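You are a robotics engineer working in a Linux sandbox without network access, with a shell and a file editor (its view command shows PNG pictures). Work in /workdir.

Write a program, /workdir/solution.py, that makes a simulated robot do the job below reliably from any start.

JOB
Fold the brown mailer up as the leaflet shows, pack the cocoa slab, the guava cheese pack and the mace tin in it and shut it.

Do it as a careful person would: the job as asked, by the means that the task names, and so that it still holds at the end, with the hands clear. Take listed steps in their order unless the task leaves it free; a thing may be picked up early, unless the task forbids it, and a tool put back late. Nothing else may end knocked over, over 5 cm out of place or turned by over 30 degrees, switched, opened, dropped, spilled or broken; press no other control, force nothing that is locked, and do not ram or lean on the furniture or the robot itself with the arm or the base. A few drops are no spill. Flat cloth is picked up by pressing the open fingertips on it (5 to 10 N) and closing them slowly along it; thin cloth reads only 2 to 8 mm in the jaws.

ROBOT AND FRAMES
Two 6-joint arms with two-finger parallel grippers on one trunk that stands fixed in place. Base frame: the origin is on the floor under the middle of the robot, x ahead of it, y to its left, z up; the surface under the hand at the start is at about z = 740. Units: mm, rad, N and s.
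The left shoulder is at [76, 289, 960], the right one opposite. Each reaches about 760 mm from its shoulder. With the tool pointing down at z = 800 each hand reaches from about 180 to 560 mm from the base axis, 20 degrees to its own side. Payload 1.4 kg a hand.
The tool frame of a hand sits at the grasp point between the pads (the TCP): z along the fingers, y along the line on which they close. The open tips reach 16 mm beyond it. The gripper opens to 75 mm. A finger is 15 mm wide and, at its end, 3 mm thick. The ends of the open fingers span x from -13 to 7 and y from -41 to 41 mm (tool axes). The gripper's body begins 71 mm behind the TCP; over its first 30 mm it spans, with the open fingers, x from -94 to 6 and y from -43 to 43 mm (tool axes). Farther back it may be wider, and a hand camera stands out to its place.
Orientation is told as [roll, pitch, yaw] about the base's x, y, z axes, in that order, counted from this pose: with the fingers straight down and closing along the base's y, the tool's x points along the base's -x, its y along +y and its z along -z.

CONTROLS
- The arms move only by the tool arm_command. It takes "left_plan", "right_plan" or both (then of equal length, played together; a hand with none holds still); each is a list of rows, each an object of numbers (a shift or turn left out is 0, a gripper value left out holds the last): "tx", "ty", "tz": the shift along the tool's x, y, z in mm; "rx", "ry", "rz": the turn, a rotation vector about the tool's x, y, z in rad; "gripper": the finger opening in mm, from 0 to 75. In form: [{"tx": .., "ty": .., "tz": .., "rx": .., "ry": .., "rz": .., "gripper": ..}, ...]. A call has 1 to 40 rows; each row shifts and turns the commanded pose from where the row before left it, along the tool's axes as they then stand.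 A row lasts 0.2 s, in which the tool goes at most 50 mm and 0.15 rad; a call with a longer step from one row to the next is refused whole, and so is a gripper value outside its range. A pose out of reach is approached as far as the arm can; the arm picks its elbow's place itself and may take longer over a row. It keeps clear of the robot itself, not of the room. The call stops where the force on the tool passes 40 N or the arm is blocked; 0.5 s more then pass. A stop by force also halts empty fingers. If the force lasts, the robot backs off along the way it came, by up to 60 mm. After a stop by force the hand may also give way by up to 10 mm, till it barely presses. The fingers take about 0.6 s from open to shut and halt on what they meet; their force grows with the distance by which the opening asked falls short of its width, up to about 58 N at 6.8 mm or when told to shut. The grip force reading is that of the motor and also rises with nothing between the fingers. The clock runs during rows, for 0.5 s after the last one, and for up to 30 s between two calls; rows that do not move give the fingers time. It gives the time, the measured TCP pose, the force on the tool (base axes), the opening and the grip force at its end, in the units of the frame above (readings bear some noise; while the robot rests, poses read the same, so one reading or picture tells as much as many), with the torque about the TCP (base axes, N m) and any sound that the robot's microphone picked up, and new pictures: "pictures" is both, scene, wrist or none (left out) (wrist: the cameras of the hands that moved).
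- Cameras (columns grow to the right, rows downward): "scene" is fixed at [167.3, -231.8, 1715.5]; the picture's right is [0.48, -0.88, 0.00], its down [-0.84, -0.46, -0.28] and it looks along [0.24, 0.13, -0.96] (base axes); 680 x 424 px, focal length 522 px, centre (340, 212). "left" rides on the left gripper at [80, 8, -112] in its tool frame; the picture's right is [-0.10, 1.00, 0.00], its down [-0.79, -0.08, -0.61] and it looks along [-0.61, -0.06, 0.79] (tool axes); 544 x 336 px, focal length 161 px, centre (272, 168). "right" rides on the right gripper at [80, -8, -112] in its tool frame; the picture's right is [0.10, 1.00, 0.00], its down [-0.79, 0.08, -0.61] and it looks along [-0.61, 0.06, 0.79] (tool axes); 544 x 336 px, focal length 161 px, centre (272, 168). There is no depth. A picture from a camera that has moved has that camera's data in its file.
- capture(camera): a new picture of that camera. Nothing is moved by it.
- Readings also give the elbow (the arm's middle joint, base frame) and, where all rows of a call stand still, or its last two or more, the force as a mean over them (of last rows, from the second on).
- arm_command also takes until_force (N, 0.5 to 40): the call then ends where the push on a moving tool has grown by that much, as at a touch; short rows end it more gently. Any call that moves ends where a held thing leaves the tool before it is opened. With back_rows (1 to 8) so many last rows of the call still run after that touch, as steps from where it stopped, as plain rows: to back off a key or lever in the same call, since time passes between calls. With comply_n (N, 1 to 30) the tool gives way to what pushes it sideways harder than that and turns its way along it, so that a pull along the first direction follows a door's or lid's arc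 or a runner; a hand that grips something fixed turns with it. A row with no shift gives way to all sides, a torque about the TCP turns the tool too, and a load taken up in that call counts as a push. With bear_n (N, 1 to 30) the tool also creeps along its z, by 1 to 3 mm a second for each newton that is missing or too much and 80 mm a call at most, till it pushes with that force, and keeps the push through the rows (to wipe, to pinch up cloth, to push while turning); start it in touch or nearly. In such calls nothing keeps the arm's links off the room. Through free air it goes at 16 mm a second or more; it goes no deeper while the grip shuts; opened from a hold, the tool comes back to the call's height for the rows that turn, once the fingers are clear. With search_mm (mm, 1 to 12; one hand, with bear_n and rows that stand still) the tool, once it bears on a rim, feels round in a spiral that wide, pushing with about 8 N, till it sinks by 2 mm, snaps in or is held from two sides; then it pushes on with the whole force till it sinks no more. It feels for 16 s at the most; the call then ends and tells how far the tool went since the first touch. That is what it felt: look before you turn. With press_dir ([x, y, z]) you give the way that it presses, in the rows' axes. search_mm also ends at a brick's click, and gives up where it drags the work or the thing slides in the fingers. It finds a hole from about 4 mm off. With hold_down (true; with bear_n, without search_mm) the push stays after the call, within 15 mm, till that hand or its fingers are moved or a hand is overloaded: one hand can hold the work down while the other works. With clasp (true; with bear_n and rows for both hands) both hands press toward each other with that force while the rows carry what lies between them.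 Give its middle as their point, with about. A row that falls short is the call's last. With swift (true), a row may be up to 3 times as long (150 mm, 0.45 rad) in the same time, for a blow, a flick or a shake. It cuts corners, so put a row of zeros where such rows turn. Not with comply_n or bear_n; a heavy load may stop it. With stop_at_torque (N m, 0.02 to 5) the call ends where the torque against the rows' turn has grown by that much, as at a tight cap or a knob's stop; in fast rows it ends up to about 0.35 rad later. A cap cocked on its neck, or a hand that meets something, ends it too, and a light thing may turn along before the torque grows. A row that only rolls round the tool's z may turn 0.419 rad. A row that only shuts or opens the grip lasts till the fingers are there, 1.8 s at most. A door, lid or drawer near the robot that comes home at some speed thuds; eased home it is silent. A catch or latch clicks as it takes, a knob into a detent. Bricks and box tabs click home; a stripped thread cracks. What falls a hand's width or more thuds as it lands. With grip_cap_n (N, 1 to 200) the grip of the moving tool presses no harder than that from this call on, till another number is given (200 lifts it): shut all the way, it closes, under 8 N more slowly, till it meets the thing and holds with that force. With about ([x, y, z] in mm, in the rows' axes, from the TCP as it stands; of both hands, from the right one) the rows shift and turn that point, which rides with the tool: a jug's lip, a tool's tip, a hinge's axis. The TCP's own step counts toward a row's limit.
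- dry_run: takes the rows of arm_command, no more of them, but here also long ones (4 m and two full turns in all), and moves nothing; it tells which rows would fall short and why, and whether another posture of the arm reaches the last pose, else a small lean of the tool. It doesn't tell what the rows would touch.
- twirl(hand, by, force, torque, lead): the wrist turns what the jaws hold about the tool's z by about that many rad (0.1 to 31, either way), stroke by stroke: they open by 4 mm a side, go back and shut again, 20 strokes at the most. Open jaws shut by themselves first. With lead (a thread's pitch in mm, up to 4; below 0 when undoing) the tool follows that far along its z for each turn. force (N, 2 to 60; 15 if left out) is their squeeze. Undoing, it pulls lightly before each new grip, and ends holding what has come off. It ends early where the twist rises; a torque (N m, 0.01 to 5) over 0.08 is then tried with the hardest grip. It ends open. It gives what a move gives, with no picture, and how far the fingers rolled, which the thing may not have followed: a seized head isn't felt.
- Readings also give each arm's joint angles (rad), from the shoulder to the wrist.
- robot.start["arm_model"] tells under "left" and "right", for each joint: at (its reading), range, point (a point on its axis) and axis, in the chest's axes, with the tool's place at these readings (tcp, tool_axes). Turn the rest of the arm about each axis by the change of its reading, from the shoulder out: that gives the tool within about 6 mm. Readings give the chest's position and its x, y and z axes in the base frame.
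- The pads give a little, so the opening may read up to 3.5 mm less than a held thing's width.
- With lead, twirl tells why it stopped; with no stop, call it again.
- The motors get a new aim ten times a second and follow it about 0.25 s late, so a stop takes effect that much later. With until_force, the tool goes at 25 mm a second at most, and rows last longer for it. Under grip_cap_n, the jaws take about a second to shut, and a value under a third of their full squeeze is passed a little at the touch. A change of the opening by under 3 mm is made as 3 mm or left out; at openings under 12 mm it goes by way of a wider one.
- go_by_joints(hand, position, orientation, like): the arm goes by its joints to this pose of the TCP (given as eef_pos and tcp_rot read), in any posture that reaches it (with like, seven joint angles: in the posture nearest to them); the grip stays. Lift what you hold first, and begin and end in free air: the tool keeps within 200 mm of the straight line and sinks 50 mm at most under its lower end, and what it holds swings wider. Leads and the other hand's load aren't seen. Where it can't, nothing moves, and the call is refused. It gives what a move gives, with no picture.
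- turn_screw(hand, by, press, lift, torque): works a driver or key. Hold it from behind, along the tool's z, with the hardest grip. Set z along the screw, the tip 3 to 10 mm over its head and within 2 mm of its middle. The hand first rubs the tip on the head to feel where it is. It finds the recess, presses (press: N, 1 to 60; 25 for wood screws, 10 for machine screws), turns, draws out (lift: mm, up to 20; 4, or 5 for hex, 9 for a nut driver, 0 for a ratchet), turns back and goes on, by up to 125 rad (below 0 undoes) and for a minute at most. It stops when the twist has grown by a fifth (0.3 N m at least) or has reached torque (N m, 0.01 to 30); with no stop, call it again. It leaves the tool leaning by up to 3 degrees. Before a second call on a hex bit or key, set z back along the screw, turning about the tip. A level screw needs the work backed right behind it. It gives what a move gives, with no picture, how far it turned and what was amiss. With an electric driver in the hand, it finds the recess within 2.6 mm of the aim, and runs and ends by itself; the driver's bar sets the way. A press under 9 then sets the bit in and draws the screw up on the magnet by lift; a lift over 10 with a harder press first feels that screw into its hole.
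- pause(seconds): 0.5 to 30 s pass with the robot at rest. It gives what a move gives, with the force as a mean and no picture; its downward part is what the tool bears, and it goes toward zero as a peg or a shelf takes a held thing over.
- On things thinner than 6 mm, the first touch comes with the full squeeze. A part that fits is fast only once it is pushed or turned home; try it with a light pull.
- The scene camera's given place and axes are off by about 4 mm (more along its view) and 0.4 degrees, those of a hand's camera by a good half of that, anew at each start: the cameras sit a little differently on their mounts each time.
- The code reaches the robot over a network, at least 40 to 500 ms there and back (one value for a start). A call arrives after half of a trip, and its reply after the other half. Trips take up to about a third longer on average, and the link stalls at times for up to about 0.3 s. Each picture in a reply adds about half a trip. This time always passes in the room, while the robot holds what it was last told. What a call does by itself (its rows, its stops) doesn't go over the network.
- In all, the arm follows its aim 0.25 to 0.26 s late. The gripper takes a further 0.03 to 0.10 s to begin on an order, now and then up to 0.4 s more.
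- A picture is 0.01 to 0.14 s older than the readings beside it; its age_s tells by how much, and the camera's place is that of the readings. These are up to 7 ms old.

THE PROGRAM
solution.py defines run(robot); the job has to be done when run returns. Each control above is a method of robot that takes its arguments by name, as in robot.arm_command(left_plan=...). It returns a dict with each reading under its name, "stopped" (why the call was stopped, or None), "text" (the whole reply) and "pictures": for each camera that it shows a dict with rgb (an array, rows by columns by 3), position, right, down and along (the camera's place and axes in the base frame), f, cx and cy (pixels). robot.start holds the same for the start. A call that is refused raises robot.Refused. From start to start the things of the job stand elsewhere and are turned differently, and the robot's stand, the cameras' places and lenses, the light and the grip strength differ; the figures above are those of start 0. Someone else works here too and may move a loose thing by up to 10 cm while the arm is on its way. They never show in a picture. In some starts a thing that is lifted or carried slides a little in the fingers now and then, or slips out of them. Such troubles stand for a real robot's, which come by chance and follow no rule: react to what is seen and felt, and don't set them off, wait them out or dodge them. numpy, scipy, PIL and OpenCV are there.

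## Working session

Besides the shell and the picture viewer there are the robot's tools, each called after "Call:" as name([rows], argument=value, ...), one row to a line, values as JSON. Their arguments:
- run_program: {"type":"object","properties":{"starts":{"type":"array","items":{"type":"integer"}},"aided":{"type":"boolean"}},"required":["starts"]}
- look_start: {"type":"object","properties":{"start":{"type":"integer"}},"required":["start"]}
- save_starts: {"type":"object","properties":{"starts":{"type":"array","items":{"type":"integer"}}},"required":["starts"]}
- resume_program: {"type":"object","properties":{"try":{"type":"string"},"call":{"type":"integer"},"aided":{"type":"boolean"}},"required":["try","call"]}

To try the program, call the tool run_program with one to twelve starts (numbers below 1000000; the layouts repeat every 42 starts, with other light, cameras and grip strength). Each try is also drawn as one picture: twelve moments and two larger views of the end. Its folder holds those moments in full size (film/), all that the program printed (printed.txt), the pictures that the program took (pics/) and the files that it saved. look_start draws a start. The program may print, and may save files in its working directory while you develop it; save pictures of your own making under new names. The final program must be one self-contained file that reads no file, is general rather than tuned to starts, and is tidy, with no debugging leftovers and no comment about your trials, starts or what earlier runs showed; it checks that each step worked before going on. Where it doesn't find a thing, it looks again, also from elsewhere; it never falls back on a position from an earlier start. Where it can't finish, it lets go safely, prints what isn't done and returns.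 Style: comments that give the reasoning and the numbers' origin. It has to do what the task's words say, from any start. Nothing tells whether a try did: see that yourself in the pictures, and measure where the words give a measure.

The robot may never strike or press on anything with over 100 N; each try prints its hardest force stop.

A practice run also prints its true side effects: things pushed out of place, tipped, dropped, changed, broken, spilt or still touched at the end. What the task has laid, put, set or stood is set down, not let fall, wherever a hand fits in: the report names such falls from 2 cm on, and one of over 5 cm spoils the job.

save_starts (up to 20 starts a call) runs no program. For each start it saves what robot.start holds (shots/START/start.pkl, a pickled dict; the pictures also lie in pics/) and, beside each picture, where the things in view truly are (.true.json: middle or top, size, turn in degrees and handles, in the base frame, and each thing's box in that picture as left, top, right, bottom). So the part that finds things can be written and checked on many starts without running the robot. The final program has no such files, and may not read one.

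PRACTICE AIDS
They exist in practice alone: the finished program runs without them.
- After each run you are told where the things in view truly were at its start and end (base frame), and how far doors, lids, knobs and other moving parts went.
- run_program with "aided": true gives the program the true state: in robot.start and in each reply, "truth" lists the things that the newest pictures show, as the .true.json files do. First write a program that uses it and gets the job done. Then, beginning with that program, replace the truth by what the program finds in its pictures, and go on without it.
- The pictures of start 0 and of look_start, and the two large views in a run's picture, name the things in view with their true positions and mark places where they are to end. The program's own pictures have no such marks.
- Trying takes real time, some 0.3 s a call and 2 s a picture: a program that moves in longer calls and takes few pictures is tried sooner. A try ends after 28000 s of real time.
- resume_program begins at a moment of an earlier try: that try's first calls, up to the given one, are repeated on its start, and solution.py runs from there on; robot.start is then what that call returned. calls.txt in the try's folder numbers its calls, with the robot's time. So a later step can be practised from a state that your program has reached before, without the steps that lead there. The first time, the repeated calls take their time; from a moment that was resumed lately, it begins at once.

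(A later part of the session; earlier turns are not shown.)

```bash
cd /workdir && cat src/50_motion.py src/60_watch.py; cat tmp/d.sh; cat dev.py
```

```text
# ---------------------------------------------------------------- moving

class Mover:
    """Plays poses on the robot.  Poses are given for the right hand in a frame, by default
    the mailer's as that hand last saw it, and are mirrored for the left."""
    ROW = .2  # s

    def __init__(self, robot):
        self.robot = robot
        self.arms = {side: Arm(side, robot.start) for side in HAND}
        self.mailer = None
        self.board = np.full(MAP_POINTS.shape[:2], 999, 'f4')  # distance from the leaflet
        self.clicks = 0

    def take(self, reply):
        for arm in self.arms.values():
            arm.read(reply)
        self.clicks += 'click' in str(reply.get('heard', ''))
        return reply

    def wait(self, seconds):
        self.take(self.robot.pause(seconds=seconds))

    def placed(self, side, pose, frame=None):
        return pose.mirrored(side).out_of(frame or self.arms[side].frame)

    def where(self, side, tool=TIP, frame=None):
        """The pose that the hand has reached."""
        arm = self.arms[side]
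        return arm.actual(tool * (1, side, 1)).into(frame or arm.frame).mirrored(side)

    def between(self, arm, start, seed, end, count):
        """Poses and joints along a straight line of the tool point.  Large turns follow the
        joints, so that the wrist never takes the short way into its stop."""
        origin, spin = start.tcp + start.axes @ end.tool, log_rot(start.axes.T @ end.axes)
        by_joints = (seed, arm.solve(end)[0]) if np.linalg.norm(spin) > 1 else None
        for part in np.arange(1, count + 1) / count:
            axes = start.axes @ rot(spin * part)
            if by_joints and part < 1:
                axes = arm.chain.forward(by_joints[0] + (by_joints[1] - by_joints[0]) * part)[1]
            pose = end.but(point=origin + (end.point - origin) * part, axes=axes,
                           force=start.force + (end.force - start.force) * part)
            seed = arm.solve(pose, seed)[0]
            yield pose, seed

    def play(self, plans, speed, **options):
        """plans: {side: poses in the base frame}; the hands go through theirs in step."""
        rows = {side: [] for side in plans}
        for k in range(max(map(len, plans.values()))):
            ends = {self.arms[side]: poses[min(k, len(poses) - 1)] for side, poses in plans.items()}
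            count = max(max(np.linalg.norm(end.point - arm.goal.tcp - arm.goal.axes @ end.tool) / (speed * self.ROW),
                            np.linalg.norm(log_rot(arm.goal.axes.T @ end.axes)) / .12,
                            np.linalg.norm(end.force - arm.goal.force) / 3, 1) for arm, end in ends.items())
            paths = [list(self.between(arm, arm.goal, arm.seed, end, int(np.ceil(count)))) for arm, end in ends.items()]
            for step in zip(*paths):
                commands = [arm.command_for(*part) for arm, part in zip(ends, step)]
                spins = [log_rot(arm.command[1].T @ axes) for arm, (_, axes) in zip(ends, commands)]
                shifts = [tcp - arm.command[0] for arm, (tcp, _) in zip(ends, commands)]
                pieces = int(max(np.linalg.norm(shifts, axis=1).max() / 49, np.linalg.norm(spins, axis=1).max() / .148)) + 1
                for arm, (pose, joints), command, shift, spin in zip(ends, step, commands, shifts, spins):
                    for piece in range(pieces):
                        axes = arm.command[1] @ rot(spin * piece / pieces)
                        row = dict(zip(('tx', 'ty', 'tz', 'rx', 'ry', 'rz'), (np.r_[shift @ axes, spin] / pieces).tolist()))
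                        rows[arm.side].append(row if pose.gap is None else {**row, 'gripper': float(pose.gap)})
                    arm.command, arm.goal, arm.seed = command, pose, joints
        for first in range(0, max(map(len, rows.values())), 40):
            reply = self.take(self.robot.arm_command(
                **{HAND[side] + '_plan': rows[side][first:first + 40] for side in rows}, **options))
            if reply['stopped']:
                for arm in self.arms.values():
                    arm.adopt_reading()
                raise (Slip if 'left the tool' in reply['stopped'] else Mishap)(reply['stopped'])

    def move(self, side, poses, speed=100, frame=None, other=None, **options):
        """Go through the poses in straight lines, the other hand through `other` if given."""
        plans = {side: poses, **({-side: other} if other else {})}
        self.play({s: [self.placed(s, pose, frame) for pose in plan] for s, plan in plans.items()}, speed, **options)

    def sweep(self, side, path, *stages):
        """Follow path(angle, force) through these (angle, force) stages, 10 degrees at a time."""
        steps = [np.linspace(a, b, int(abs(b[0] - a[0]) / 10) + 2)[1:] for a, b in zip(stages, stages[1:])]
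        self.move(side, [path(*step) for step in np.concatenate([stages[:1]] + steps)], 60)

    def follow(self, side, poses, lead=np.zeros(3)):
        """Go through the poses one by one, aiming beyond each by as much as the soft arm has
        lagged so far.  Returns that lead."""
        for pose in poses:
            for _ in range(3):  # card that slides between the open jaws may stop the move
                with suppress(Slip):
                    self.move(side, [pose.shifted(*lead)], 60)
                    break
            lead = lead + .8 * (pose.point - self.where(side, pose.tool).point)
            lead = lead * min(1, 35 / np.linalg.norm(lead))
        return lead

    def settle(self, side):
        """In free air the arm rests close to its command.  If not, the robot has cut a move
        short, and the reading is the better guess of what it now commands."""
        arm = self.arms[side]
        if np.linalg.norm(arm.tcp - arm.command[0]) > 6 or np.linalg.norm(log_rot(arm.axes.T @ arm.command[1])) > .04:
            goal = arm.goal
            arm.adopt_reading()
            self.play({side: [goal]}, 100)

    def room(self, arm, route, gap):
        """The least clearance along a route from the mailer, the table and the other arm."""
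        other = self.arms[-arm.side]
        theirs, their_radii = other.spheres(other.seed, other.gap)
        frames = self.mailer.frames() if self.mailer else None
        start, seed, found = arm.goal, arm.seed, []
        for end in route:
            count = np.linalg.norm(end.tcp - start.tcp) / 16 + np.linalg.norm(log_rot(start.axes.T @ end.axes)) / .13
            for pose, seed in self.between(arm, start, seed, end, int(count) + 1):
                centres, radii = arm.spheres(seed, gap)
                apart = np.linalg.norm(centres[::3, None] - theirs[::3], axis=2) - radii[::3, None] - their_radii[::3]
                found.append(min((centres[:, 2] - radii).min() - TABLE - 12, apart.min() - 50,
                                 (on_map(self.board, centres) - radii).min(),
                                 (card_distance(frames, centres) - radii).min() if frames else 99,
                                 25 - np.linalg.norm(arm.chain.forward(seed)[0] + arm.errors[6:9] - pose.tcp)))
            start = end
        return np.array(found)

    def route(self, side, target):
        """The first of some ways, from direct to high and wide, that keeps clear of everything."""
        arm = self.arms[side]
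        frame = self.mailer or BENCH
        ends = [arm.goal.but(gap=target.gap, force=np.zeros(3)), target]
        ends = [pose.into(frame).mirrored(side) for pose in ends]
        gap = max(arm.gap, target.gap or 0)
        best = -np.inf, None
        for wide, high, first in [(0, 0, 0)] + [(u, z, f) for u, z in ((0, 110), (200, 0), (0, 170), (230, 130), (270, 200), (0, 320))
                                                for f in ((0, 1, 2) if u and z else (0,))]:
            def via(pose, u, z):
                return pose.but(point=vec(max(pose.point[0], u) if u else pose.point[0], pose.point[1], max(pose.point[2], z)))
            way = [via(ends[0], wide * (first == 1), high * (first == 2)), via(ends[0], wide, high), via(ends[1], wide, high),
                   via(ends[1], wide * (first == 1), high * (first == 2)), ends[1]]
            way = [self.placed(side, pose, frame) for before, pose in zip(ends[:1] + way, way)
                   if pose is ends[1] or np.linalg.norm(pose.point - before.point) > 1 or pose.axes is not before.axes]
            room = self.room(arm, way, gap)
            # The ends are given, so less room is asked close to them.
            steps = np.arange(len(room))
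            wanted = np.minimum(12, np.minimum(room[0] + 2 * steps, room[-1] + 2 * steps[::-1]))
            if (room - wanted).min() > best[0]:
                best = (room - wanted).min(), way
            if best[0] > -1:
                break
        return best[1]

    def travel(self, side, pose, frame=None, speed=220):
        """Go through free air to a pose."""
        # A cap on the grip also slows empty jaws, so it is lifted whenever they are empty.
        options = {} if self.arms[side].holding else {'grip_cap_n': 200}
        self.play({side: self.route(side, self.placed(side, pose, frame))}, speed, **options)
        self.settle(side)

    def reaches(self, side, pose, frame=None):
        """Whether the hand can take this pose, clear of the leaflet, the trunk and its own shoulder."""
        arm = self.arms[side]
        joints, miss = arm.solve(self.placed(side, pose, frame))
        centres, radii = arm.spheres(joints, pose.gap or 0)
        tcp, axes = arm.chain.forward(joints - arm.joint_errors(joints, arm.errors))[:2]
        return (miss + np.linalg.norm(off_trunk(tcp, axes)[0] - tcp) < 1 and (on_map(self.board, centres) - radii).min() > 12
                and apart(tcp + axes @ (95, 0, -112), arm.chain.points[0]) > 88)


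# ---------------------------------------------------------------- looking, and learning the arms

def finger_apex(rgb, expected, reach=11):
    """The pixel of a dark fingertip's point against a bright ground, or None."""
    left, top = np.rint(expected).astype(int) - reach
    grey = rgb[top:top + 2 * reach + 1, left:left + 2 * reach + 1].astype('f4').mean(-1)
    grey = cv2.resize(grey, None, fx=4, fy=4, interpolation=cv2.INTER_CUBIC)
    ground, finger = np.median(grey[:20]), np.percentile(grey[-20:], 10)
    _, labels = cv2.connectedComponents((grey < (ground + finger) / 2).astype('u1'))
    rows, columns = np.nonzero(labels == np.bincount(labels[-1], minlength=2)[1:].argmax() + 1)
    if finger > .55 * ground or len(rows) < 50 or rows.min() < 4:
        return None
    point = columns[rows < rows.min() + 8]
    return (vec(point.mean(), rows.min()) + .5) / 4 - .5 + (left, top) if np.ptp(point) <= 32 else None


def facing(target, axes, distance):
    """A pose from which the camera sees the target, just clear of the fingers."""
    return Pose(target - axes[:, 2] * distance + axes[:, 0] * (45, 45, 0), axes, 0)


# Wrist attitudes like those of the work, so that the arms' errors are learnt where they matter.
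ATTITUDES = [aimed(85, 0, 90), aimed(85, 0, 0), aimed(45, 0, 90), aimed(42, 0, 0),
             aimed(40, 45, 50), aimed(50, 20, 125), aimed(60, 70, -40)]
FROM_SIDE = facing(vec(40, 20, 30), aimed(45, 0, 90), 190)
FROM_CORNER = facing(vec(30, 10, 30), aimed(55, 40, 50), 190)
FROM_AFAR = facing(vec(30, 10, 70), aimed(35, 0, 90), 200)
FROM_ABOVE = facing(vec(60, -30, 30), aimed(80, 0, 45), 200)


class Watcher(Mover):
    """Keeps track of the mailer.  While it lies flat, each picture of it also teaches a Kalman
    filter the errors of that arm; the filter's state is both arms' errors and x, y, yaw."""
    ROUGH = (12, 3)  # slack in height and tilt for an arm whose errors are not yet known

    def __init__(self, robot):
        super().__init__(robot)
        self.covariance = np.diag(np.r_[Arm.SPREAD, Arm.SPREAD, 60, 60, 20] ** 2)
        self.tints = {side: [] for side in HAND}
        self.loose = {}   # creases that have been worked, and how far they may give
        self.work = None  # where the mailer is to lie while it is folded

    def snap(self, side):
        picture = self.robot.capture(camera=HAND[side])['pictures'][HAND[side]]
        return {**picture, 'joints': self.arms[side].joints}

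    def view(self, side, picture):
        arm = self.arms[side]
        camera = arm.camera(picture, arm.errors)
        if len(self.tints[side]) < 8 and len(colours := table_colours(picture['rgb'], camera)) > 100:
            self.tints[side].append(np.median(colours[:, 1:], 0))
        return View(picture['rgb'], camera, np.median(self.tints[side], 0) if self.tints[side] else vec(.08, -.18))

    def believe(self, side, mailer):
        self.mailer = mailer.level()
        for arm in self.arms.values():
            if arm.side == side or not arm.holding:
                arm.frame = self.mailer

    def filter(self, side, residual, noise, gate):
        """Update the filter so that residual(errors, blank) tends to zero, unless it is an outlier."""
        own = slice(0, 17) if side > 0 else slice(17, 34)
        state = np.r_[self.arms[1].errors, self.arms[-1].errors, self.mailer.origin[:2], self.mailer.yaw]
        miss = residual(state[own], state[34:])
        slopes = np.zeros((len(miss), len(state)))
        for k in np.r_[own, 34:37]:
            nudged = state + 1e-4 * np.eye(len(state))[k]
            slopes[:, k] = (residual(nudged[own], nudged[34:]) - miss) / 1e-4
        inverse = np.linalg.inv(slopes @ self.covariance @ slopes.T + noise)
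        if miss @ inverse @ miss > gate:
            return False
        gain = self.covariance @ slopes.T @ inverse
        state = state - gain @ miss
        self.covariance = self.covariance - gain @ slopes @ self.covariance
        for arm, errors in zip((self.arms[1], self.arms[-1]), (state[:17], state[17:34])):
            arm.errors = errors
            arm.goal = arm.actual(arm.goal.tool).but(gap=arm.goal.gap)
        self.believe(side, self.mailer.at(*state[34:]))
        return True

    def forget_place(self):
        self.covariance[34:, :] = self.covariance[:, 34:] = 0
        self.covariance[34:, 34:] = np.diag(vec(60, 60, 20) ** 2)

    def learn_fingers(self, side, picture):
        """The fingertips in the picture tell where the camera sits on the hand."""
        arm = self.arms[side]
        for k in (-1, 1) if arm.gap > 20 else (0,):
            tip = vec(6, k * (arm.gap / 2 + 1.7), 16)
            found = finger_apex(picture['rgb'], arm.camera(picture, arm.errors, True).project(tip))
            if found is not None:
                self.filter(side, lambda errors, _: arm.camera(picture, errors, True).project(tip) - found,
                            np.eye(2) * .5 ** 2, 14)

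    def learn(self, side, picture):
        """Learn from a picture of the flat blank; False if it was not found in it."""
        arm, view = self.arms[side], self.view(side, picture)
        for span in 24, 130:
            fit = track(view, self.mailer, {}, (), span, self.ROUGH)
            if fit.share > .7 and fit.matched > 50:
                break
        else:
            return False

        def residual(errors, blank):
            camera = arm.camera(picture, errors)
            spin = camera.axes @ view.camera.axes.T
            origin = camera.place + spin @ (fit.mailer.origin - view.camera.place)
            return np.r_[origin - (*blank[:2], TABLE), log_rot(spin @ fit.mailer.axes @ turn(UP, -blank[2])) / DEG]

        # Friction leaves each posture off by about 0.8 mm and 0.35 degrees, whatever is learnt.
        lever = np.eye(6)
        lever[:3, 3:] = -skew(fit.mailer.origin - arm.tcp) * DEG
        noise = np.linalg.inv(fit.information) + lever @ np.diag(vec(.8, .8, .8, .35, .35, .35) ** 2) @ lever.T
        if not self.filter(side, residual, noise, 30):
            self.forget_place()  # the blank has been moved
            if not self.filter(side, residual, noise, 30):
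                return False
        self.learn_fingers(side, picture)
        return True

    def aside(self, side):
        """Out of the other hand's way and view."""
        self.travel(side, Pose(vec(290, 360, 170), aimed(70, 0, 60), 0), BENCH)

    def calibrate(self, side):
        """Look at the flat blank with the wrist turned in several ways."""
        self.aside(-side)
        middle = (self.mailer.middle - BENCH.origin) @ BENCH.axes * (side, 1, 1)
        seen = 0
        for axes in ATTITUDES:
            wanted = facing(middle, axes, 160)
            for part in np.linspace(0, 1, 6):
                pose = wanted.shifted(*(vec(170, 350) - wanted.point[:2]) * part, 0)
                u, v, _ = pose.point
                if -40 < u < 380 and 280 < v < 470 and self.reaches(side, pose, BENCH):
                    self.travel(side, pose, BENCH)
                    seen += self.learn(side, self.snap(side))
                    break
        return seen

    def angle(self, crease):
        return self.mailer.angles[crease]

    def expect(self, angles, give=6):
        """Note what a step should have done to these creases; pictures may correct it by about give."""
        self.mailer = self.mailer.folded(angles)
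        self.loose.update(dict.fromkeys(angles, give))

    def see(self, side, searches):
        """Find the mailer in a new picture, first near where it was, then up to 13 cm away."""
        view = self.view(side, self.snap(side))
        for span in 24, 130:
            fit = track(view, self.mailer, self.loose, searches, span)
            if fit.share > .62 and fit.matched > 25:
                self.believe(side, fit.mailer)
                self.expect({name: self.angle(name) for shapes in searches for name in shapes[0]})
                return True
        return False

    def look(self, side, lookout=None, *searches):
        """Look at the mailer from the lookout or from here, and failing that from elsewhere."""
        for pose in lookout, FROM_CORNER, FROM_ABOVE, FROM_SIDE:
            if pose:
                self.travel(side, pose)
            if self.see(side, searches):
                return
        raise Failed('the mailer is not to be seen')

    def astray(self, distance=45, angle=14):
        """Whether the mailer lies too far from its work place."""
        return apart(self.mailer.origin, self.work.origin) > distance or abs(wrap(self.mailer.yaw - self.work.yaw)) > angle

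    def approach(self, side, pose, wherever=False):
        """Go to a pose near the card and make sure that the mailer still lies where it did."""
        for _ in range(4):
            self.look(side, pose)
            if self.astray() and not wherever:
                raise Mishap('the mailer has been shifted')
            if np.linalg.norm(self.arms[side].goal.tcp - self.placed(side, pose).tcp) < 12:
                return
        raise Mishap('the hand does not get to the mailer')

    def let_go(self, side):
        """Ease off, open the jaws if they hold anything and draw the hand back along its fingers."""
        arm = self.arms[side]
        arm.holding = None
        for _ in range(3):
            opened = self.where(side).but(gap=min(arm.gap + 40, 75) if arm.gap > 1 else 0)
            with suppress(Mishap):
                return self.move(side, [opened.but(gap=None)] + [opened] * 3 + [opened.backed(60).shifted(0, 0, 20)])

    def persist(self, what, attempt, done, tries=4, measure=lambda: None):
        """Repeat an attempt, and a look at what it did, until it has worked.  After a mishap
        both hands start afresh."""
        for _ in range(tries):
            if done():
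                return
            try:
                attempt()
            except Mishap:
                for side in HAND:
                    self.let_go(side)
            measure()
        if not done():
            raise Failed(what)


#!/bin/bash
# tmp/d.sh RUN from to  -> dev.txt lines
awk -v a=$2 -v b=$3 '{n=$1; sub("@","",n)} n+0>=a && n+0<=b' runs/$1/dev.txt | sed 's/approach\/look/ap/; s/^  //' | cut -c1-${4:-170}
import sys,pickle,time,os,glob,traceback,inspect; sys.path.insert(0,'/workdir')
import numpy as np, main as M
np.set_printoptions(precision=1,suppress=True,linewidth=200)
TN={'front':'front wall','back':'back wall','lid':'lid','flap':'tuck flap'}
for m,w in('+','right '),('-','left '): TN.update({k+m:w+v for k,v in{'front ear':'front ear','back ear':'back ear','outer':'outer wall','top':'wall top','inner':'inner wall','wing':'lid wing'}.items()})
def sh(k): return k.replace('front ear','fe').replace('back ear','be').replace('outer','o').replace('inner','i').replace('top','t').replace('wing','w').replace('front','F').replace('back','B')
def note(*a):
    with open('dev.txt','a') as f: print(*a,file=f)
def who(): return '/'.join([f.name for f in traceback.extract_stack() if f.filename.endswith('main.py') and f.name not in('move','play','persist','<lambda>','<listcomp>','take','snap','go')][1:][-3:])
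class Rec:
    def __init__(s,robot,n=0,ever=None):
        s.rb=robot; s.start=robot.start; s.Refused=robot.Refused; s.ever=ever or {}; s.n=n; s.t=0; s.last={}; s.p=None; s.force=False; s.keep('start',{},robot.start)
    def angles(s): return {k:s.ever[v]['now'] for k,v in TN.items() if v in s.ever}
    def state(s):
        m=s.ever.get('brown mailer'); d={sh(k):round(v) for k,v in s.angles().items()}
        if m: d['at']=(*map(int,m['centre']),int(m['yaw']),m['tilt'])
        for g in M.GOODS:
            if g in s.ever: t=s.ever[g]; d[g[:5]]=(*map(int,t['centre']),int(t['yaw']),t['tilt'])
        return d
    def keep(s,name,kw,r):
        s.r=r; s.ever.update({t['name'].replace('brown mailer ',''):t for t in r.get('truth',[])}); s.t=r.get('time_s',s.t)
        with open('log.pkl','ab') as f: pickle.dump(dict(r,call=name,n=s.n,pictures={k:v for k,v in r.get('pictures',{}).items() if name!='arm_command'}),f)
        d=s.state(); ch={k:v for k,v in d.items() if np.abs(np.array(v)-np.array(s.last.get(k,0))).max()>=2}; s.last.update(ch)
        x=[f'CLIP {k[:5]} {r[k].split('(')[1][:80].replace('the arm ','')}' for k in r if ' hand' in k and not k.startswith('stop')]+([f"STOP {r['stopped'][11:82].replace('the force on the tool passed its limit','')}"] if r.get('stopped') else [])+([f"HEARD {r['heard']}"] if r.get('heard') else [])
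        if name=='arm_command' and s.p:
            for sd,h in M.HAND.items():
                if h+'_plan' in kw and (ch or x):
                    a=s.p.arms[sd]; a.read(r); x.append(f"{h[0]}{s.p.where(sd,a.goal.tool*(1,sd,1)).point.round().astype(int)}g{a.gap:.1f}")
        if ch or x: note(f'  {s.n} {s.t:.0f}s',who(),' '.join(f'{k}={v}' for k,v in ch.items()).replace(', ',','),*x)
        if any(k.startswith(('CLIP','STOP')) for k in x) and s.__dict__.setdefault('said',[]).count(who())<1: s.said.append(who()); print('  ',s.n,who(),x[0][:100])
    def __getattr__(s,name):
        def f(**kw):
            if name=='arm_command' and s.force: kw['pictures']='wrist'
            r=getattr(s.rb,name)(**kw); s.n+=1; s.keep(name,kw,r); return r
        return f
class Dev(M.Packer):
    step=0
    def mark(s,tag):
        rb=s.robot; d={k:v for k,v in s.__dict__.items() if k!='robot'}
        pickle.dump(dict(d=d,t=rb.t,n=rb.n,ever=rb.ever,tcp=s.arms[1].tcp),open(f'ck{rb.n}.pkl','wb')); note(f'@{rb.n} {rb.t:.0f}s',tag)
    def persist(s,what,attempt,done,*a):
        k=[0]
        def go():
            if s.robot.n>760: raise M.Failed('dev: too long')
            k[0]+=1; s.mark(f'try {k[0]}: {what}')
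            try: attempt()
            except M.Mishap as e: note(f'  {s.robot.n} MISHAP',str(e)[:60]); 'stopped' in str(e) or print('  ',s.robot.n,'MISHAP',str(e)[:40]); raise
        try: super().persist(what,go,done,*a)
        finally: s.counts.append(k[0])
    def see(s,side,ranges):
        names=[k for q in ranges for k in q[0]]
        view=s.view(side,s.snap(side)); before=s.mailer; s._v=view
        pickle.dump((view.rgb,view.camera,np.median(s.tints[side],0),before,s.loose,ranges,s.robot.angles(),s.robot.ever.get('brown mailer'),who()),open(f'see{s.robot.n}.pkl','wb'))
        s.view=lambda *a:view; s.snap=lambda *a:None; tr=M.track; fits=[]
        M.track=lambda *a,**k:(fits.append(tr(*a,**k)),fits[-1])[1]
        try: ok=super().see(side,ranges)
        finally: del s.view,s.snap,s._v; M.track=tr
        f=fits[-1]; T=s.robot.angles(); m=s.robot.ever['brown mailer']
        bad=' '.join(f'{sh(k)}:{v:.0f}/{T[k]:.0f}' for k,v in f.mailer.angles.items() if k in T and (k in names or abs(v-T[k])>6.5))
        note(f'  {s.robot.n} see {M.HAND[side][0]}',who(),'ok' if ok else 'BAD',len(fits),f'{f.share:.2f}/{f.matched:.0f}',np.r_[f.mailer.origin[:2]-m['centre'][:2],M.wrap(f.mailer.yaw-m['yaw'])].round().astype(int),bad)
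        return ok
def drive(robot,stop=99,force=(),hook=None):
    t=robot.start.get('time_s',0); p=Dev.__new__(Dev)
    if t>0:
        for f in sorted(glob.glob('/workdir/runs/*/ck*.pkl'),key=os.path.getmtime)[::-1]:
            if f.split('/')[-2].split('start')[1]!=os.getcwd().split('start')[-1]: continue
            c=pickle.load(open(f,'rb'))
            if abs(c['t']-t)<.5 and np.abs(c['tcp']-robot.start['right_eef_pos']).max()<1.5: break
        else: raise SystemExit('no checkpoint')
        rb=Rec(robot,c['n'],c['ever']); Dev.__init__(p,type('R',(),{'start':pickle.load(open('/workdir/shots/34/start.pkl','rb'))})); p.__dict__.update(c['d']); p.robot=rb
    else: rb=Rec(robot); Dev.__init__(p,rb)
    rb.p=p; t0=time.time(); out=[]
    if hook: hook(p)
    try:
        for k,(name,st) in enumerate(p.steps()):
            if k<p.step: continue
            if k>=stop: p.step=k; p.mark('END'); break
            p.step=k; p.counts=[]; rb.force=k in force; p.mark('STEP '+name); n=rb.n; st(); out.append(f'{k}@{n}{p.counts}'.replace(' ',''))
        else: p.hands_clear(); out.append('DONE')
    except Exception as e:
        out.append(f'{k}@{n}{p.counts} FAIL {type(e).__name__} {e}'); note(traceback.format_exc()[-700:])
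    for c in('left','right','scene'): rb.capture(camera=c)
    print(*out,f'n={rb.n} {rb.t:.0f}s real {time.time()-t0:.0f}s'); note('FINAL',rb.state())
def load(d):
    L=[]
    with open(d+'/log.pkl','rb') as f:
        while True:
            try: L.append(pickle.load(f))
            except EOFError: return L
```

```bash
cd /workdir && tmp/d.sh 082_start6 285 345 200; echo; tmp/d.sh 082_start36 292 345 200
```

```text
285 586s shift/hold/shut_on F=82 at=(388,13,742,-76,0) r[ 43 -56  43]g2.7
286 587s shift/hold F=89 at=(393,-1,742,-90,0) r[ 43 -48  43]g2.7
289 see l shift/look ok 1 0.93/130 [1 2 1] 
@289 590s STEP the first side
@289 590s try 1: a back ear would not stay in
292 see l push_ear/ap ok 1 0.87/137 [3 2 1] 
294 601s insist/push_ear/sweep B=76 be-=160 l[45 37 26]g0.0
296 619s insist/push_ear/sweep be-=96 l[97 14 10]g0.0
299 see l insist/measure_ear/look ok 1 0.92/124 [0 3 0] B:76/76 be-:95/96
@299 623s try 1: a front ear would not stay in
302 see l push_ear/ap ok 1 0.91/165 [0 3 1] 
304 634s insist/push_ear/sweep fe-=138 l[ 53 -26  11]g0.0
306 653s insist/push_ear/sweep fe-=82 l[ 96 -19  12]g0.0
309 see l insist/measure_ear/look ok 1 0.95/119 [2 4 1] B:76/76 fe-:81/82
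@309 657s try 1: the back wall would not stay upright
312 see l right_back/ap ok 1 0.89/103 [3 2 1] 
314 665s insist/right_back/sweep F=91 B=93 at=(392,-2,743,-90,2) l[48 45 79]g0.0
316 670s insist/right_back F=89 at=(392,-2,742,-90,0) l[169  80  90]g0.0
318 see l insist/measure_back/look ok 1 0.89/148 [0 4 1] B:92/92
@318 672s try 1: a side wall would not lock
320 675s ap/travel at=(390,-2,742,-90,0) l[252   4  53]g0.0
321 see l get_under/ap ok 1 0.90/131 [1 4 1] 
322 676s lock_side/roll_side/get_under o+=5 i+=2 at=(388,-5,761,-90,10) r[ 54 -51  55]g2.7
324 680s lock_side/roll_side/get_under o+=1 o-=12 t-=6 i-=6 at=(388,-5,742,-90,0) r[ 47 -53  41]g2.7
325 683s lock_side/roll_side/sweep fe-=85 o-=40 t-=8 l[156   7  72]g11.7
326 see l lock_side/roll_side/look ok 1 0.65/115 [-2  0  0] o-:38/40 t-:-0/8 i-:-0/7
327 686s lock_side/roll_side/sweep F=91 B=78 fe-=90 o-=90 w-=6 at=(391,-9,742,-92,0) l[ 76   6 101]g45.2
328 688s insist/lock_side/roll_side t-=45 i-=13 l[52  2 87]g45.6
329 691s insist/lock_side/roll_side t-=76 i-=35 l[83  2 54]g45.6
330 693s insist/lock_side/roll_side t-=72 i-=72 l[84  6 18]g44.9
331 696s insist/lock_side/squeeze_side be-=90 t-=69 i-=111 l[85  7 16]g9.0
332 698s lock_side/squeeze_side/stroke_side t-=64 at=(389,-7,743,-90,1) l[85  1 22]g12.1
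333 700s lock_side/squeeze_side/stroke_side B=80 i-=115 l[86  1 22]g9.0
334 702s lock_side/squeeze_side/stroke_side at=(388,-6,741,-90,0) l[88 -2 19]g9.0
337 706s insist/lock_side/squeeze_side i-=111 l[85  3 18]g14.0
338 708s insist/lock_side/squeeze_side i-=116 l[86  2 18]g8.6
339 709s lock_side/squeeze_side/stroke_side t-=62 i-=112 l[85  1 22]g13.7
340 711s lock_side/squeeze_side/stroke_side t-=64 i-=116 l[86  1 22]g9.0
345 719s insist/lock_side/squeeze_side i-=110 l[84  1 19]g13.7

293 580s shift/hold/shut_on F=86 B=90 at=(335,13,742,-73,0) r[ 45 -54  44]g2.8
294 582s shift/hold F=90 at=(389,0,742,-90,0) r[ 43 -54  44]g2.8
297 see l shift/look ok 1 0.96/142 [0 0 0] 
@297 585s STEP the first side
@297 585s try 1: a back ear would not stay in
300 see l push_ear/ap ok 1 0.83/131 [-1  2  0] 
302 596s insist/push_ear/sweep B=76 be-=163 l[46 40 25]g0.0
304 614s insist/push_ear/sweep be-=98 l[98 19 10]g0.0
307 see l insist/measure_ear/look ok 1 0.88/125 [-3  1  0] B:76/76 be-:96/98
@307 617s try 1: a front ear would not stay in
310 see l push_ear/ap ok 1 0.92/173 [-4  1  0] 
312 628s insist/push_ear/sweep fe-=139 l[ 51 -25  11]g0.0
314 647s insist/push_ear/sweep fe-=83 l[ 98 -16  11]g0.0
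317 see l insist/measure_ear/look ok 1 0.94/120 [-2  3  1] B:76/76 fe-:81/83
@317 650s try 1: the back wall would not stay upright
320 see l right_back/ap ok 1 0.85/97 [-1  1  1] 
322 658s insist/right_back/sweep F=92 B=93 lid=1 l[49 47 76]g0.0
324 663s insist/right_back F=90 l[168  84  87]g0.0
326 see l insist/measure_back/look ok 1 0.88/146 [-4  2  0] B:92/92
@326 665s try 1: a side wall would not lock
329 see l get_under/ap ok 1 0.91/133 [-4  3  1] 
330 669s lock_side/roll_side/get_under o+=5 i+=2 at=(391,-5,761,-91,10) r[ 54 -52  56]g2.8
332 673s lock_side/roll_side/get_under o+=1 o-=11 t-=6 i-=6 at=(393,-5,742,-91,0) r[ 47 -51  42]g2.8
333 676s lock_side/roll_side/sweep fe-=85 o-=39 t-=8 l[156  10  72]g11.8
334 see l lock_side/roll_side/look ok 1 0.69/129 [-3  0  1] be-:89/98 o-:37/39 t-:-0/8 i-:0/7
335 679s lock_side/roll_side/sweep B=78 fe-=90 o-=90 t-=6 i-=4 w-=7 at=(397,-9,742,-93,0) l[ 78   9 100]g45.4
336 681s insist/lock_side/roll_side t-=45 i-=12 l[56  6 84]g45.5
337 684s insist/lock_side/roll_side t-=76 i-=32 l[82  6 54]g45.6
338 685s insist/lock_side/roll_side be-=95 t-=71 i-=73 l[83 10 19]g45.5
339 688s insist/lock_side/squeeze_side be-=90 t-=68 i-=112 l[84 10 16]g8.8
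340 690s lock_side/squeeze_side/stroke_side t-=65 at=(394,-4,743,-91,1) l[87  5 20]g11.8
341 691s lock_side/squeeze_side/stroke_side t-=63 i-=117 l[88  5 20]g9.0
342 693s lock_side/squeeze_side/stroke_side B=80 at=(392,-3,742,-90,0) l[87 -2 15]g9.0
344 695s insist/lock_side/squeeze_side t-=61 i-=113 l[86  7 18]g14.2
345 697s insist/lock_side/squeeze_side i-=117 at=(394,-4,741,-91,0) l[89  7 17]g8.4
```

```bash
cd /workdir && for r in 082_start1 082_start8 082_start29 082_start39 081_start0 081_start12 081_start1 081_start39; do echo == $r; grep -E "roll_side|get_under" runs/$r/dev.txt | grep -v " see " | grep -E " (t|i|o)[+-]=" | sed 's/lock_side\///; s/insist\///' | cut -c1-150 | head -14; done
```

```text
== 082_start1
  228 599s roll_side/get_under o+=5 i+=2 at=(408,-1,761,-90,10) r[ 55 -51  54]g2.7
  230 603s roll_side/get_under o+=1 o-=13 t-=7 i-=6 at=(408,0,742,-90,0) r[ 49 -52  40]g2.7
  231 607s roll_side/sweep fe-=85 o-=41 l[156  10  74]g12.0
  233 611s roll_side/sweep fe-=90 o-=90 t-=10 i-=8 l[ 76   5 102]g44.5
  234 613s roll_side t-=41 i-=13 l[54  4 88]g44.7
  235 616s roll_side t-=99 i-=11 l[87  3 52]g44.7
  236 618s roll_side i-=42 l[87 10 20]g44.9
  280 755s roll_side/get_under o+=3 t+=2 r[183   7   2]g0.0
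  281 757s roll_side/get_under o+=10 t+=6 i+=5 at=(407,2,744,-90,1) l[85  3 29]g9.0
  282 760s roll_side/sweep F=87 o+=37 t+=9 i+=8 r[156  10  72]g11.8
  284 764s roll_side/sweep fe+=90 o+=90 t+=11 r[ 76   7 101]g44.5
  285 766s roll_side t+=48 i+=13 at=(407,3,741,-90,0) r[55  4 85]g44.7
  287 773s roll_side be+=99 t+=98 i+=11 at=(406,15,741,-90,0) r[80  5 53]g44.7
  288 775s roll_side be+=95 i+=45 r[78  9 18]g44.7
== 082_start8
  232 566s roll_side/get_under o-=5 at=(382,2,762,-91,10) l[ 56 -52  53]g2.7
  234 570s roll_side/get_under o+=13 t+=7 i+=6 o-=1 at=(382,1,742,-91,0) l[ 50 -54  38]g2.7
  235 574s roll_side/sweep fe+=85 o+=42 r[156   8  73]g11.8
  237 577s roll_side/sweep B=80 fe+=90 o+=90 w+=4 fe-=-25 at=(385,6,742,-89,1) r[ 76   6 100]g44.5
  238 579s roll_side t+=47 i+=13 r[53  4 85]g44.5
  239 582s roll_side t+=80 i+=32 r[83  5 53]g44.5
  240 584s roll_side be+=95 t+=76 i+=68 r[83  9 19]g44.5
  319 771s roll_side/get_under i+=94 o-=4 l[186   5   1]g0.0
  320 773s roll_side/get_under o-=10 t-=6 i-=5 at=(382,-4,742,-90,0) r[86  5 30]g9.1
  321 777s roll_side/sweep o-=40 t-=8 l[157   8  72]g12.2
  323 781s roll_side/sweep fe-=90 o-=90 t-=11 i-=9 l[76  4 99]g44.8
  324 783s roll_side t-=48 i-=13 l[55  2 85]g44.8
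  326 789s roll_side t-=98 at=(382,-12,741,-90,0) l[82  3 52]g44.8
  327 791s roll_side be-=94 i-=45 l[80  7 16]g44.8
== 082_start29
  278 598s roll_side/get_under B=91 o-=5 at=(385,8,761,-90,9) l[ 59 -52  51]g2.9
  280 602s roll_side/get_under o+=11 t+=6 i+=6 fe-=-20 o-=1 at=(386,7,742,-90,0) l[ 52 -52  38]g2.9
  281 605s roll_side/sweep fe+=85 o+=40 t+=8 r[155   8  73]g11.9
  283 608s roll_side/sweep fe+=90 o+=90 t+=11 i+=9 r[ 74   5 102]g44.6
  284 610s roll_side t+=44 i+=13 r[53  3 87]g45.0
  285 612s roll_side t+=99 r[85  2 51]g44.6
  286 614s roll_side i+=44 r[86  8 19]g44.6
  327 728s roll_side/get_under o-=4 l[187   5   0]g0.0
  328 730s roll_side/get_under o-=11 t-=6 i-=6 at=(385,3,743,-89,1) r[84  3 28]g9.0
  329 733s roll_side/sweep o-=40 t-=8 l[160   7  72]g11.9
  333 741s roll_side/sweep o-=23 t-=0 l[ 76   1 100]g45.0
  335 746s roll_side/release i-=0 at=(386,3,741,-89,0) r[174   6  98]g40.0
  347 767s roll_side/hold/shut_on i+=87 r[84  6 31]g9.0
  351 776s roll_side/sweep o-=47 t-=4 i-=3 l[158   6  73]g11.9
== 082_start39
  282 633s roll_side/get_under o+=5 at=(388,-7,763,-90,10) r[ 58 -52  57]g2.8
  284 637s roll_side/get_under o+=1 o-=12 t-=6 i-=6 at=(389,-6,742,-91,0) r[ 51 -52  42]g2.8
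  285 640s roll_side/sweep fe-=85 o-=40 t-=8 l[158   6  71]g11.8
  287 643s roll_side/sweep fe-=90 o-=90 t-=10 i-=8 l[78  5 99]g44.5
  288 645s roll_side t-=47 i-=13 l[56  4 85]g44.8
  289 648s roll_side t-=99 l[88  1 49]g44.8
  290 650s roll_side i-=45 l[87  5 16]g44.8
  331 771s roll_side/get_under o+=4 t+=2 r[185   5   3]g0.0
  332 773s roll_side/get_under o+=10 t+=6 i+=5 at=(390,0,743,-91,1) l[87  1 26]g9.0
  333 776s roll_side/sweep F=87 o+=39 t+=8 i+=7 r[159   8  73]g11.8
  335 779s roll_side/sweep fe+=90 o+=90 r[ 79   4 101]g44.5
  336 781s roll_side t+=44 i+=13 at=(390,0,741,-91,0) r[57  1 86]g44.8
  338 788s roll_side be+=97 o+=88 t+=98 at=(391,10,741,-91,0) r[83  3 54]g44.8
  339 790s roll_side be+=91 i+=45 r[80  7 19]g44.8
== 081_start0
  290 591s roll_side/get_under o+=5 at=(377,-6,763,-90,10) r[ 56 -53  52]g2.9
  292 595s roll_side/get_under o+=1 o-=13 t-=7 i-=7 at=(377,-4,742,-90,0) r[ 50 -52  38]g2.9
  293 600s roll_side/sweep fe-=90 o-=90 t-=9 l[ 75   3 102]g44.6
  294 602s roll_side t-=44 i-=13 l[52  2 88]g44.8
  295 604s roll_side t-=98 l[84  1 52]g44.6
  296 606s roll_side i-=44 l[83  6 19]g44.8
  340 724s roll_side/get_under o+=3 t+=2 at=(378,0,750,-91,6) r[187   8   1]g0.0
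  341 726s roll_side/get_under o+=10 t+=6 i+=5 at=(376,1,742,-90,0) l[86  3 30]g9.0
  342 730s roll_side/sweep fe+=90 o+=90 r[ 74   3 101]g44.6
  343 732s roll_side t+=42 i+=12 r[52  0 84]g44.6
  345 738s roll_side t+=98 at=(378,11,741,-90,0) r[78  4 53]g44.6
  346 740s roll_side be+=93 i+=48 r[76  8 17]g44.6
== 081_start12
  310 734s roll_side/get_under o+=6 i+=2 at=(408,0,761,-89,10) r[ 57 -53  50]g2.7
  312 738s roll_side/get_under o+=1 o-=12 t-=7 i-=6 at=(408,1,742,-89,0) r[ 49 -55  35]g2.7
  313 743s roll_side/sweep fe-=90 o-=90 l[ 74   4 104]g44.5
  314 746s roll_side t-=39 i-=13 l[52  2 89]g44.7
  315 748s roll_side t-=98 i-=11 l[83  1 53]g44.7
  316 750s roll_side i-=43 l[81  8 20]g44.7
  358 880s roll_side/get_under o+=5 t+=3 r[182   7   5]g0.0
  359 882s roll_side/get_under o+=11 t+=6 i+=6 at=(407,4,742,-90,1) l[85  3 29]g9.0
  360 886s roll_side/sweep fe+=90 o+=90 r[ 74   4 104]g44.5
  361 889s roll_side t+=37 i+=13 r[53  3 87]g44.7
  363 895s roll_side be+=95 o+=88 t+=97 i+=11 at=(409,18,741,-90,0) r[80  5 56]g44.7
  364 898s roll_side be+=90 i+=44 at=(409,13,741,-90,0) r[76 11 23]g44.7
== 081_start1
  266 673s roll_side/get_under o+=6 i+=2 at=(406,-1,760,-90,10) r[ 54 -53  53]g2.7
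  268 678s roll_side/get_under o+=1 o-=13 t-=7 i-=6 at=(406,0,742,-90,0) r[ 47 -54  39]g2.7
  269 682s roll_side/sweep fe-=90 o-=90 l[ 75   4 102]g44.5
  270 685s roll_side t-=39 i-=13 l[53  2 87]g44.7
  271 688s roll_side t-=99 i-=11 l[85  1 52]g44.7
  272 690s roll_side i-=42 l[82  9 19]g44.7
  339 870s roll_side/get_under o+=5 t+=3 r[180   6   2]g0.0
  340 872s roll_side/get_under o+=11 t+=6 i+=6 at=(405,3,744,-90,1) l[84  4 30]g9.0
  341 877s roll_side/sweep fe+=90 o+=90 t+=9 r[ 74   5 100]g45.6
  342 879s roll_side t+=46 i+=13 at=(406,4,742,-90,0) r[52  2 85]g45.6
  343 883s roll_side/release i+=11 l[176   5 100]g40.1
  344 886s roll_side t+=98 at=(405,14,741,-90,0) r[77  4 53]g45.6
  345 888s roll_side be+=94 i+=45 r[76  7 18]g45.6
== 081_start39
  291 645s roll_side/get_under o+=5 at=(390,-6,762,-90,10) r[ 57 -49  54]g2.8
  293 650s roll_side/get_under o+=1 o-=11 t-=6 i-=6 at=(390,-7,742,-91,0) r[ 51 -50  40]g2.8
  294 654s roll_side/sweep fe-=89 o-=90 l[ 77   1 101]g44.5
  295 656s roll_side t-=39 i-=12 l[58  1 85]g44.8
  296 659s roll_side o-=88 t-=98 l[85  0 52]g44.8
  297 661s roll_side be-=90 i-=46 l[84  7 18]g44.8
  341 787s roll_side/get_under o+=4 t+=2 r[185   6   2]g0.0
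  342 789s roll_side/get_under o+=10 t+=6 i+=5 at=(389,-1,743,-90,1) l[88  2 28]g9.0
  343 794s roll_side/sweep fe+=90 o+=90 r[ 77   5 101]g45.4
  344 796s roll_side t+=42 i+=13 at=(390,-1,741,-90,0) r[56  4 86]g45.6
  346 802s roll_side o+=88 t+=95 i+=11 at=(390,10,741,-90,0) r[79  7 57]g45.6
  347 804s roll_side be+=93 t+=98 i+=45 at=(389,6,742,-90,0) r[79  9 18]g45.6
```

```bash
cd /workdir && for r in 082_start1 082_start8 082_start29 082_start39 081_start0 081_start12 081_start1 081_start39 081_start6 081_start8 082_start3 082_start28; do echo == $r; grep -E "right_back|measure_back|measure_ear" runs/$r/dev.txt | grep -E "B[=:]" | sed 's/lock_side\///; s/insist\///' | cut -c1-120 | tail -7; done; sed -n 1,148p src/20_model.py
```

```text
== 082_start1
  205 see l measure_ear/look ok 1 0.92/125 [-18  -2   0] B:66/66 be-:91/92
  215 see l measure_ear/look ok 1 0.93/116 [-18  -2   1] B:66/66 fe-:81/83
  220 584s right_back/sweep B=93 lid=0 l[48 41 78]g0.0
  222 590s right_back B=88 l[169  83  90]g0.0
  224 see l measure_back/look ok 1 0.90/150 [-18  -1   1] B:88/88
  265 see r measure_ear/look ok 1 0.86/115 [-18  -2   1] B:89/89 fe+:83/85
  275 see r measure_ear/look ok 1 0.90/117 [-19  -1   0] B:88/89 be+:86/101
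== 082_start8
  190 see r measure_back/look ok 1 0.76/139 [6 3 0] F:90/80 B:92/92 be+:-23/-26 be-:-15/-26
  209 see r measure_ear/look ok 1 0.94/133 [6 3 0] B:76/76 be+:96/97
  219 see r measure_ear/look ok 1 0.93/119 [7 2 0] B:76/76 fe+:80/83
  224 553s right_back/sweep F=92 B=93 lid=1 at=(385,-1,743,-92,2) r[48 45 79]g0.0
  228 see r measure_back/look ok 1 0.89/148 [6 3 0] B:92/92
  304 see l measure_ear/look ok 1 0.93/124 [6 2 1] B:89/89 fe-:83/86
  314 see l measure_ear/look ok 1 0.86/110 [5 2 0] B:89/89 be-:94/96
== 082_start29
  236 see r measure_back/look ok 1 0.73/133 [ 3 -3  0] F:89/76 B:91/91 be+:-21/-23 be-:-16/-23
  255 see r measure_ear/look ok 1 0.93/121 [ 3 -2 -1] B:75/74 be+:95/96
  265 see r measure_ear/look ok 1 0.96/119 [ 4 -4  0] B:75/74 fe+:80/82
  270 587s right_back/sweep F=92 B=93 lid=1 at=(384,2,743,-91,2) r[47 45 80]g0.0
  274 see r measure_back/look ok 1 0.94/151 [ 3 -3  0] B:91/92
  312 see l measure_ear/look ok 1 0.89/119 [ 3 -4  0] B:90/91 t+:86/94 i+:94/86 fe-:83/84
  322 see l measure_ear/look ok 1 0.95/120 [ 4 -4  0] B:90/91 t+:86/94 i+:94/86 be-:90/98
== 082_start39
  240 see l measure_back/look ok 1 0.77/146 [0 3 0] B:91/92 be+:-17/-24 be-:-20/-24
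  259 see l measure_ear/look ok 1 0.92/130 [1 2 0] B:75/75 be-:93/93
  269 see l measure_ear/look ok 1 0.94/120 [1 3 1] B:75/75 fe-:81/83
  274 620s right_back/sweep F=93 B=93 at=(391,-2,744,-90,3) l[52 45 76]g0.0
  278 see l measure_back/look ok 1 0.87/141 [0 2 1] B:92/92
  316 see r measure_ear/look ok 1 0.88/111 [2 3 0] B:90/90 fe+:83/85
  326 see r measure_ear/look ok 1 0.93/113 [1 3 0] B:90/90 be+:84/100
== 081_start0
  234 see l lift_back/measure_back/look ok 1 0.76/107 [10  2  1] B:37/38 fe+:-24/-39 fe-:-24/-39
  248 see l push_back/measure_back/look ok 1 0.84/152 [9 2 1] B:90/91 fe+:-26/-39
  282 580s right_back/sweep F=92 B=93 at=(380,-2,744,-90,2) l[48 46 80]g0.0
  284 585s right_back F=90 B=91 at=(380,-2,742,-90,0) l[169  82  90]g0.0
  286 see l right_back/measure_back/look ok 1 0.88/147 [9 1 1] B:91/91
== 081_start12
  254 see l lift_back/measure_back/look ok 1 0.89/131 [-20  -3   0] B:38/37
  268 see l push_back/measure_back/look ok 1 0.95/168 [-20  -3  -1] B:89/89
  302 720s right_back/sweep F=92 B=93 lid=1 at=(412,4,744,-88,2) l[48 43 79]g0.0
  304 726s right_back F=89 B=90 at=(413,3,742,-89,0) l[169  84  91]g0.0
  306 see l right_back/measure_back/look ok 1 0.88/145 [-21  -3   0] B:90/89
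== 081_start1
  210 see l lift_back/measure_back/look ok 1 0.89/124 [-18  -2   0] B:39/38
  224 see l push_back/measure_back/look ok 1 0.93/165 [-18  -3   0] B:88/88
  258 659s right_back/sweep B=93 lid=0 l[48 41 76]g0.0
  260 665s right_back B=88 l[170  83  90]g0.0
  262 see l right_back/measure_back/look ok 1 0.90/149 [-18  -3   0] B:88/88
== 081_start39
  235 see l lift_back/measure_back/look ok 1 0.79/126 [1 3 1] B:38/38 fe+:-27/-38 fe-:-30/-38
  249 see l push_back/measure_back/look ok 1 0.94/168 [1 3 1] B:88/89
  283 633s right_back/sweep F=93 B=93 lid=1 at=(392,-3,744,-90,3) l[51 44 80]g0.0
  285 638s right_back F=90 B=90 at=(392,-3,742,-90,0) l[171  79  91]g0.0
  287 see l right_back/measure_back/look ok 1 0.85/142 [0 2 1] B:90/90
== 081_start6
  266 see l lift_back/measure_back/look ok 1 0.90/129 [2 5 1] B:38/38
  281 see l push_back/measure_back/look ok 1 0.75/138 [2 2 0] F:89/79 B:91/92 be+:-15/-24
  315 660s right_back/sweep B=93 l[49 46 76]g0.0
  319 see l right_back/measure_back/look ok 1 0.87/146 [0 2 0] B:91/92
== 081_start8
  212 see r lift_back/measure_back/look ok 1 0.90/133 [6 2 0] B:38/38
  226 see r push_back/measure_back/look ok 1 0.71/131 [5 2 1] F:90/78 B:91/91 be-:-15/-24
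  261 625s right_back/sweep F=92 B=93 lid=1 at=(383,-2,743,-91,2) r[49 45 82]g0.0
  265 see r right_back/measure_back/look ok 1 0.90/148 [5 2 0] B:92/92
== 082_start3
== 082_start28
  219 see l measure_back/look ok 1 0.71/130 [-13  -1   0] F:90/77 B:91/91 be+:-16/-23 be-:-21/-23
  238 see l measure_ear/look ok 1 0.91/123 [-12  -1   0] B:74/75 be-:95/95
  248 see l measure_ear/look ok 1 0.94/118 [-11   1   0] B:74/75 fe-:81/83
  253 541s right_back/sweep F=92 B=93 at=(407,-1,744,-90,3) l[48 44 79]g0.0
  257 see l measure_back/look ok 1 0.87/144 [-14  -1   0] B:91/92
  299 see r measure_ear/look ok 1 0.96/125 [-10   1   0] B:90/91 fe+:81/84
  309 see r measure_ear/look ok 1 0.94/117 [-12   2   0] B:90/90 be+:91/102
# ---------------------------------------------------------------- the mailer

# The die-cut's outline, measured from pictures of the flat blank.  Panels of the right half
# end in '+', those of the left in '-'.  A crease's angle is 0 when flat and 90 when home.
CARD = 2.8
FLOOR_U, FLOOR_V = 83.3, 51.5       # half sizes of the floor
WALL, LID, FLAP = 65.0, 99.5, 58.7  # from each panel's crease to its far edge
EAR_U, WING_U = 79.8, 72.0          # creases of the ears and of the lid's wings
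BLANK_RADIUS = 237.0
RIM = WALL + CARD / 2               # height of the box


def die_cut():
    """name: (parent, point on the crease, its axis, outline anticlockwise)"""
    def flip(points):
        return [(-u, v) for u, v in points][::-1]

    def both(points):
        return points + flip(points)

    panels = {
        'floor': (None, (0, 0), (1, 0), both([(83.3, -51.5), (83.3, 51.5)])),
        'front': ('floor', (0, -51.5), (-1, 0),
                  both([(.1, -106.5), (7.5, -109.5), (11, -117.5), (79.8, -117.5), (79.8, -51.5)])),
        'back': ('floor', (0, 51.5), (1, 0), both([(79.8, 51.5), (79.8, 116.5)])),
        'lid': ('back', (0, 116.5), (1, 0), both([(72, 116.5), (72, 216)])),
        'flap': ('lid', (0, 216), (1, 0), both([(68.5, 216), (68.5, 256), (63.5, 268), (53, 274.7)])),
    }
    ear = [(79.8, 55), (127.7, 55.5), (127.7, 99.5), (100, 114), (79.8, 114.5)]
    half = [
        ('front ear', 'front', 79.8, [(u, -v) for u, v in ear][::-1]),
        ('back ear', 'back', 79.8, ear),
        ('outer', 'floor', 83.3, [(83.3, -53), (148.3, -53), (148.3, 53), (83.3, 53)]),
        ('top', 'outer', 148.3, [(148.3, -49), (155, -49), (155, 49), (148.3, 49)]),
        ('inner', 'top', 155, [(155, -49), (219, -45), (219, 45), (155, 49)]),
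        ('wing', 'lid', 72, [(72, 118), (90, 124), (105, 134), (118, 147), (128, 160),
                             (128, 190.3), (72, 207.5)]),
    ]
    for side, mark in (1, '+'), (-1, '-'):
        for name, parent, u, outline in half:
            panels[name + mark] = (parent if parent in panels else parent + mark, (u * side, 0),
                                   (0, -side), outline if side > 0 else flip(outline))
    return panels


def sided(name, side):
    return name + ('+' if side > 0 else '-')


def panel_map():
    """The number of the panel at each mm of the flat blank, -1 beside it."""
    grid = np.full((512, 512), -1, np.int16)
    for k, (*_, outline) in enumerate(PANELS.values()):
        cv2.fillPoly(grid, [np.rint((np.array(outline) + MAP_ORIGIN) * 8).astype(int)], k, shift=3)
    return grid


def rim_samples():
    """Points every 6 mm along all panels' edges, their outward normals and their panels."""
    found = []
    for k, (*_, outline) in enumerate(PANELS.values()):
        for a, b in zip(np.array(outline), np.roll(outline, -1, 0)):
            length = np.linalg.norm(b - a)
            along = (b - a) / length
            found += [(*(a + along * t), 0, along[1], -along[0], 0, k)
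                      for t in np.linspace(3, length - 3, int(length // 6)) if length > 9]
    found = np.array(found)
    return found[:, :3], found[:, 3:6], found[:, 6].astype(int)


def carried_by(name):
    """The panels that move when this crease does."""
    return [name] + [n for child, p in PANELS.items() if p[0] == name for n in carried_by(child)]


PANELS = die_cut()
NAMES = list(PANELS)
MAP_ORIGIN = vec(256, 176)
PANEL_MAP = panel_map()
RIM_POINT, RIM_NORMAL, RIM_PANEL = rim_samples()
CARRIES = {name: np.isin(NAMES, carried_by(name)) for name in NAMES}


@dataclass(frozen=True)
class Mailer:
    """The mailer's frame in the base frame, and its creases."""
    origin: np.ndarray
    axes: np.ndarray
    angles: dict = field(default_factory=lambda: dict.fromkeys(NAMES, 0.0))

    @property
    def yaw(self):
        return np.arctan2(self.axes[1, 0], self.axes[0, 0]) / DEG

    @property
    def middle(self):
        """The middle of the flat blank, which lies within BLANK_RADIUS of it."""
        return self.origin + self.axes[:, 1] * 45

    def at(self, x, y, yaw):
        return replace(self, origin=vec(x, y, TABLE), axes=turn(UP, yaw))

    def level(self):
        return self.at(*self.origin[:2], self.yaw)

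    def folded(self, angles):
        return replace(self, angles={**self.angles, **angles})

    def frames(self):
        """Rotation and shift of each panel from the flat drawing to the base frame."""
        found = {'floor': (self.axes, self.origin + self.axes[:, 2] * CARD / 2)}
        for name in NAMES[1:]:
            parent, point, axis, _ = PANELS[name]
            fold, point = turn(vec(*axis, 0), self.angles[name]), vec(*point, 0)
            axes, shift = found[parent]
            found[name] = axes @ fold, shift + axes @ (point - fold @ point)
        return tuple(np.array(part) for part in zip(*found.values()))


def cast(frames, eye, rays):
    """The first panel that each ray meets (-1: none), and after how many ray lengths."""
    axes, shifts = frames
    start = np.einsum('ki,kij->kj', eye - shifts, axes)[:, None]
    along = rays @ axes
    reach = -start[..., 2] / (along[..., 2] + 1e-9)
    cell = np.clip(start[..., :2] + along[..., :2] * reach[..., None] + MAP_ORIGIN + .5, 0, 511).astype(int)
    hit = (PANEL_MAP[cell[..., 1], cell[..., 0]] == np.arange(len(axes))[:, None]) & (reach > 0)
    reach = np.where(hit, reach, np.inf)
    return np.where(hit.any(0), reach.argmin(0), -1), reach.min(0)


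def panel_distances():
    """For each panel, the distance from it of each mm of the flat drawing."""
    return np.array([cv2.distanceTransform((PANEL_MAP != k).astype('u1'), cv2.DIST_L2, 3) for k in range(len(NAMES))])


PANEL_DISTANCES = panel_distances()


def card_distance(frames, points):
    local = (points - frames[1][:, None]) @ frames[0]
    spot = local[..., :2] + MAP_ORIGIN
    cell = np.rint(np.clip(spot, 0, 511)).astype(int)
    aside = PANEL_DISTANCES[np.arange(len(NAMES))[:, None], cell[..., 1], cell[..., 0]]
    aside = aside + np.linalg.norm(spot - cell, axis=-1)
    return np.hypot(aside, local[..., 2]).min(0) - CARD / 2
```

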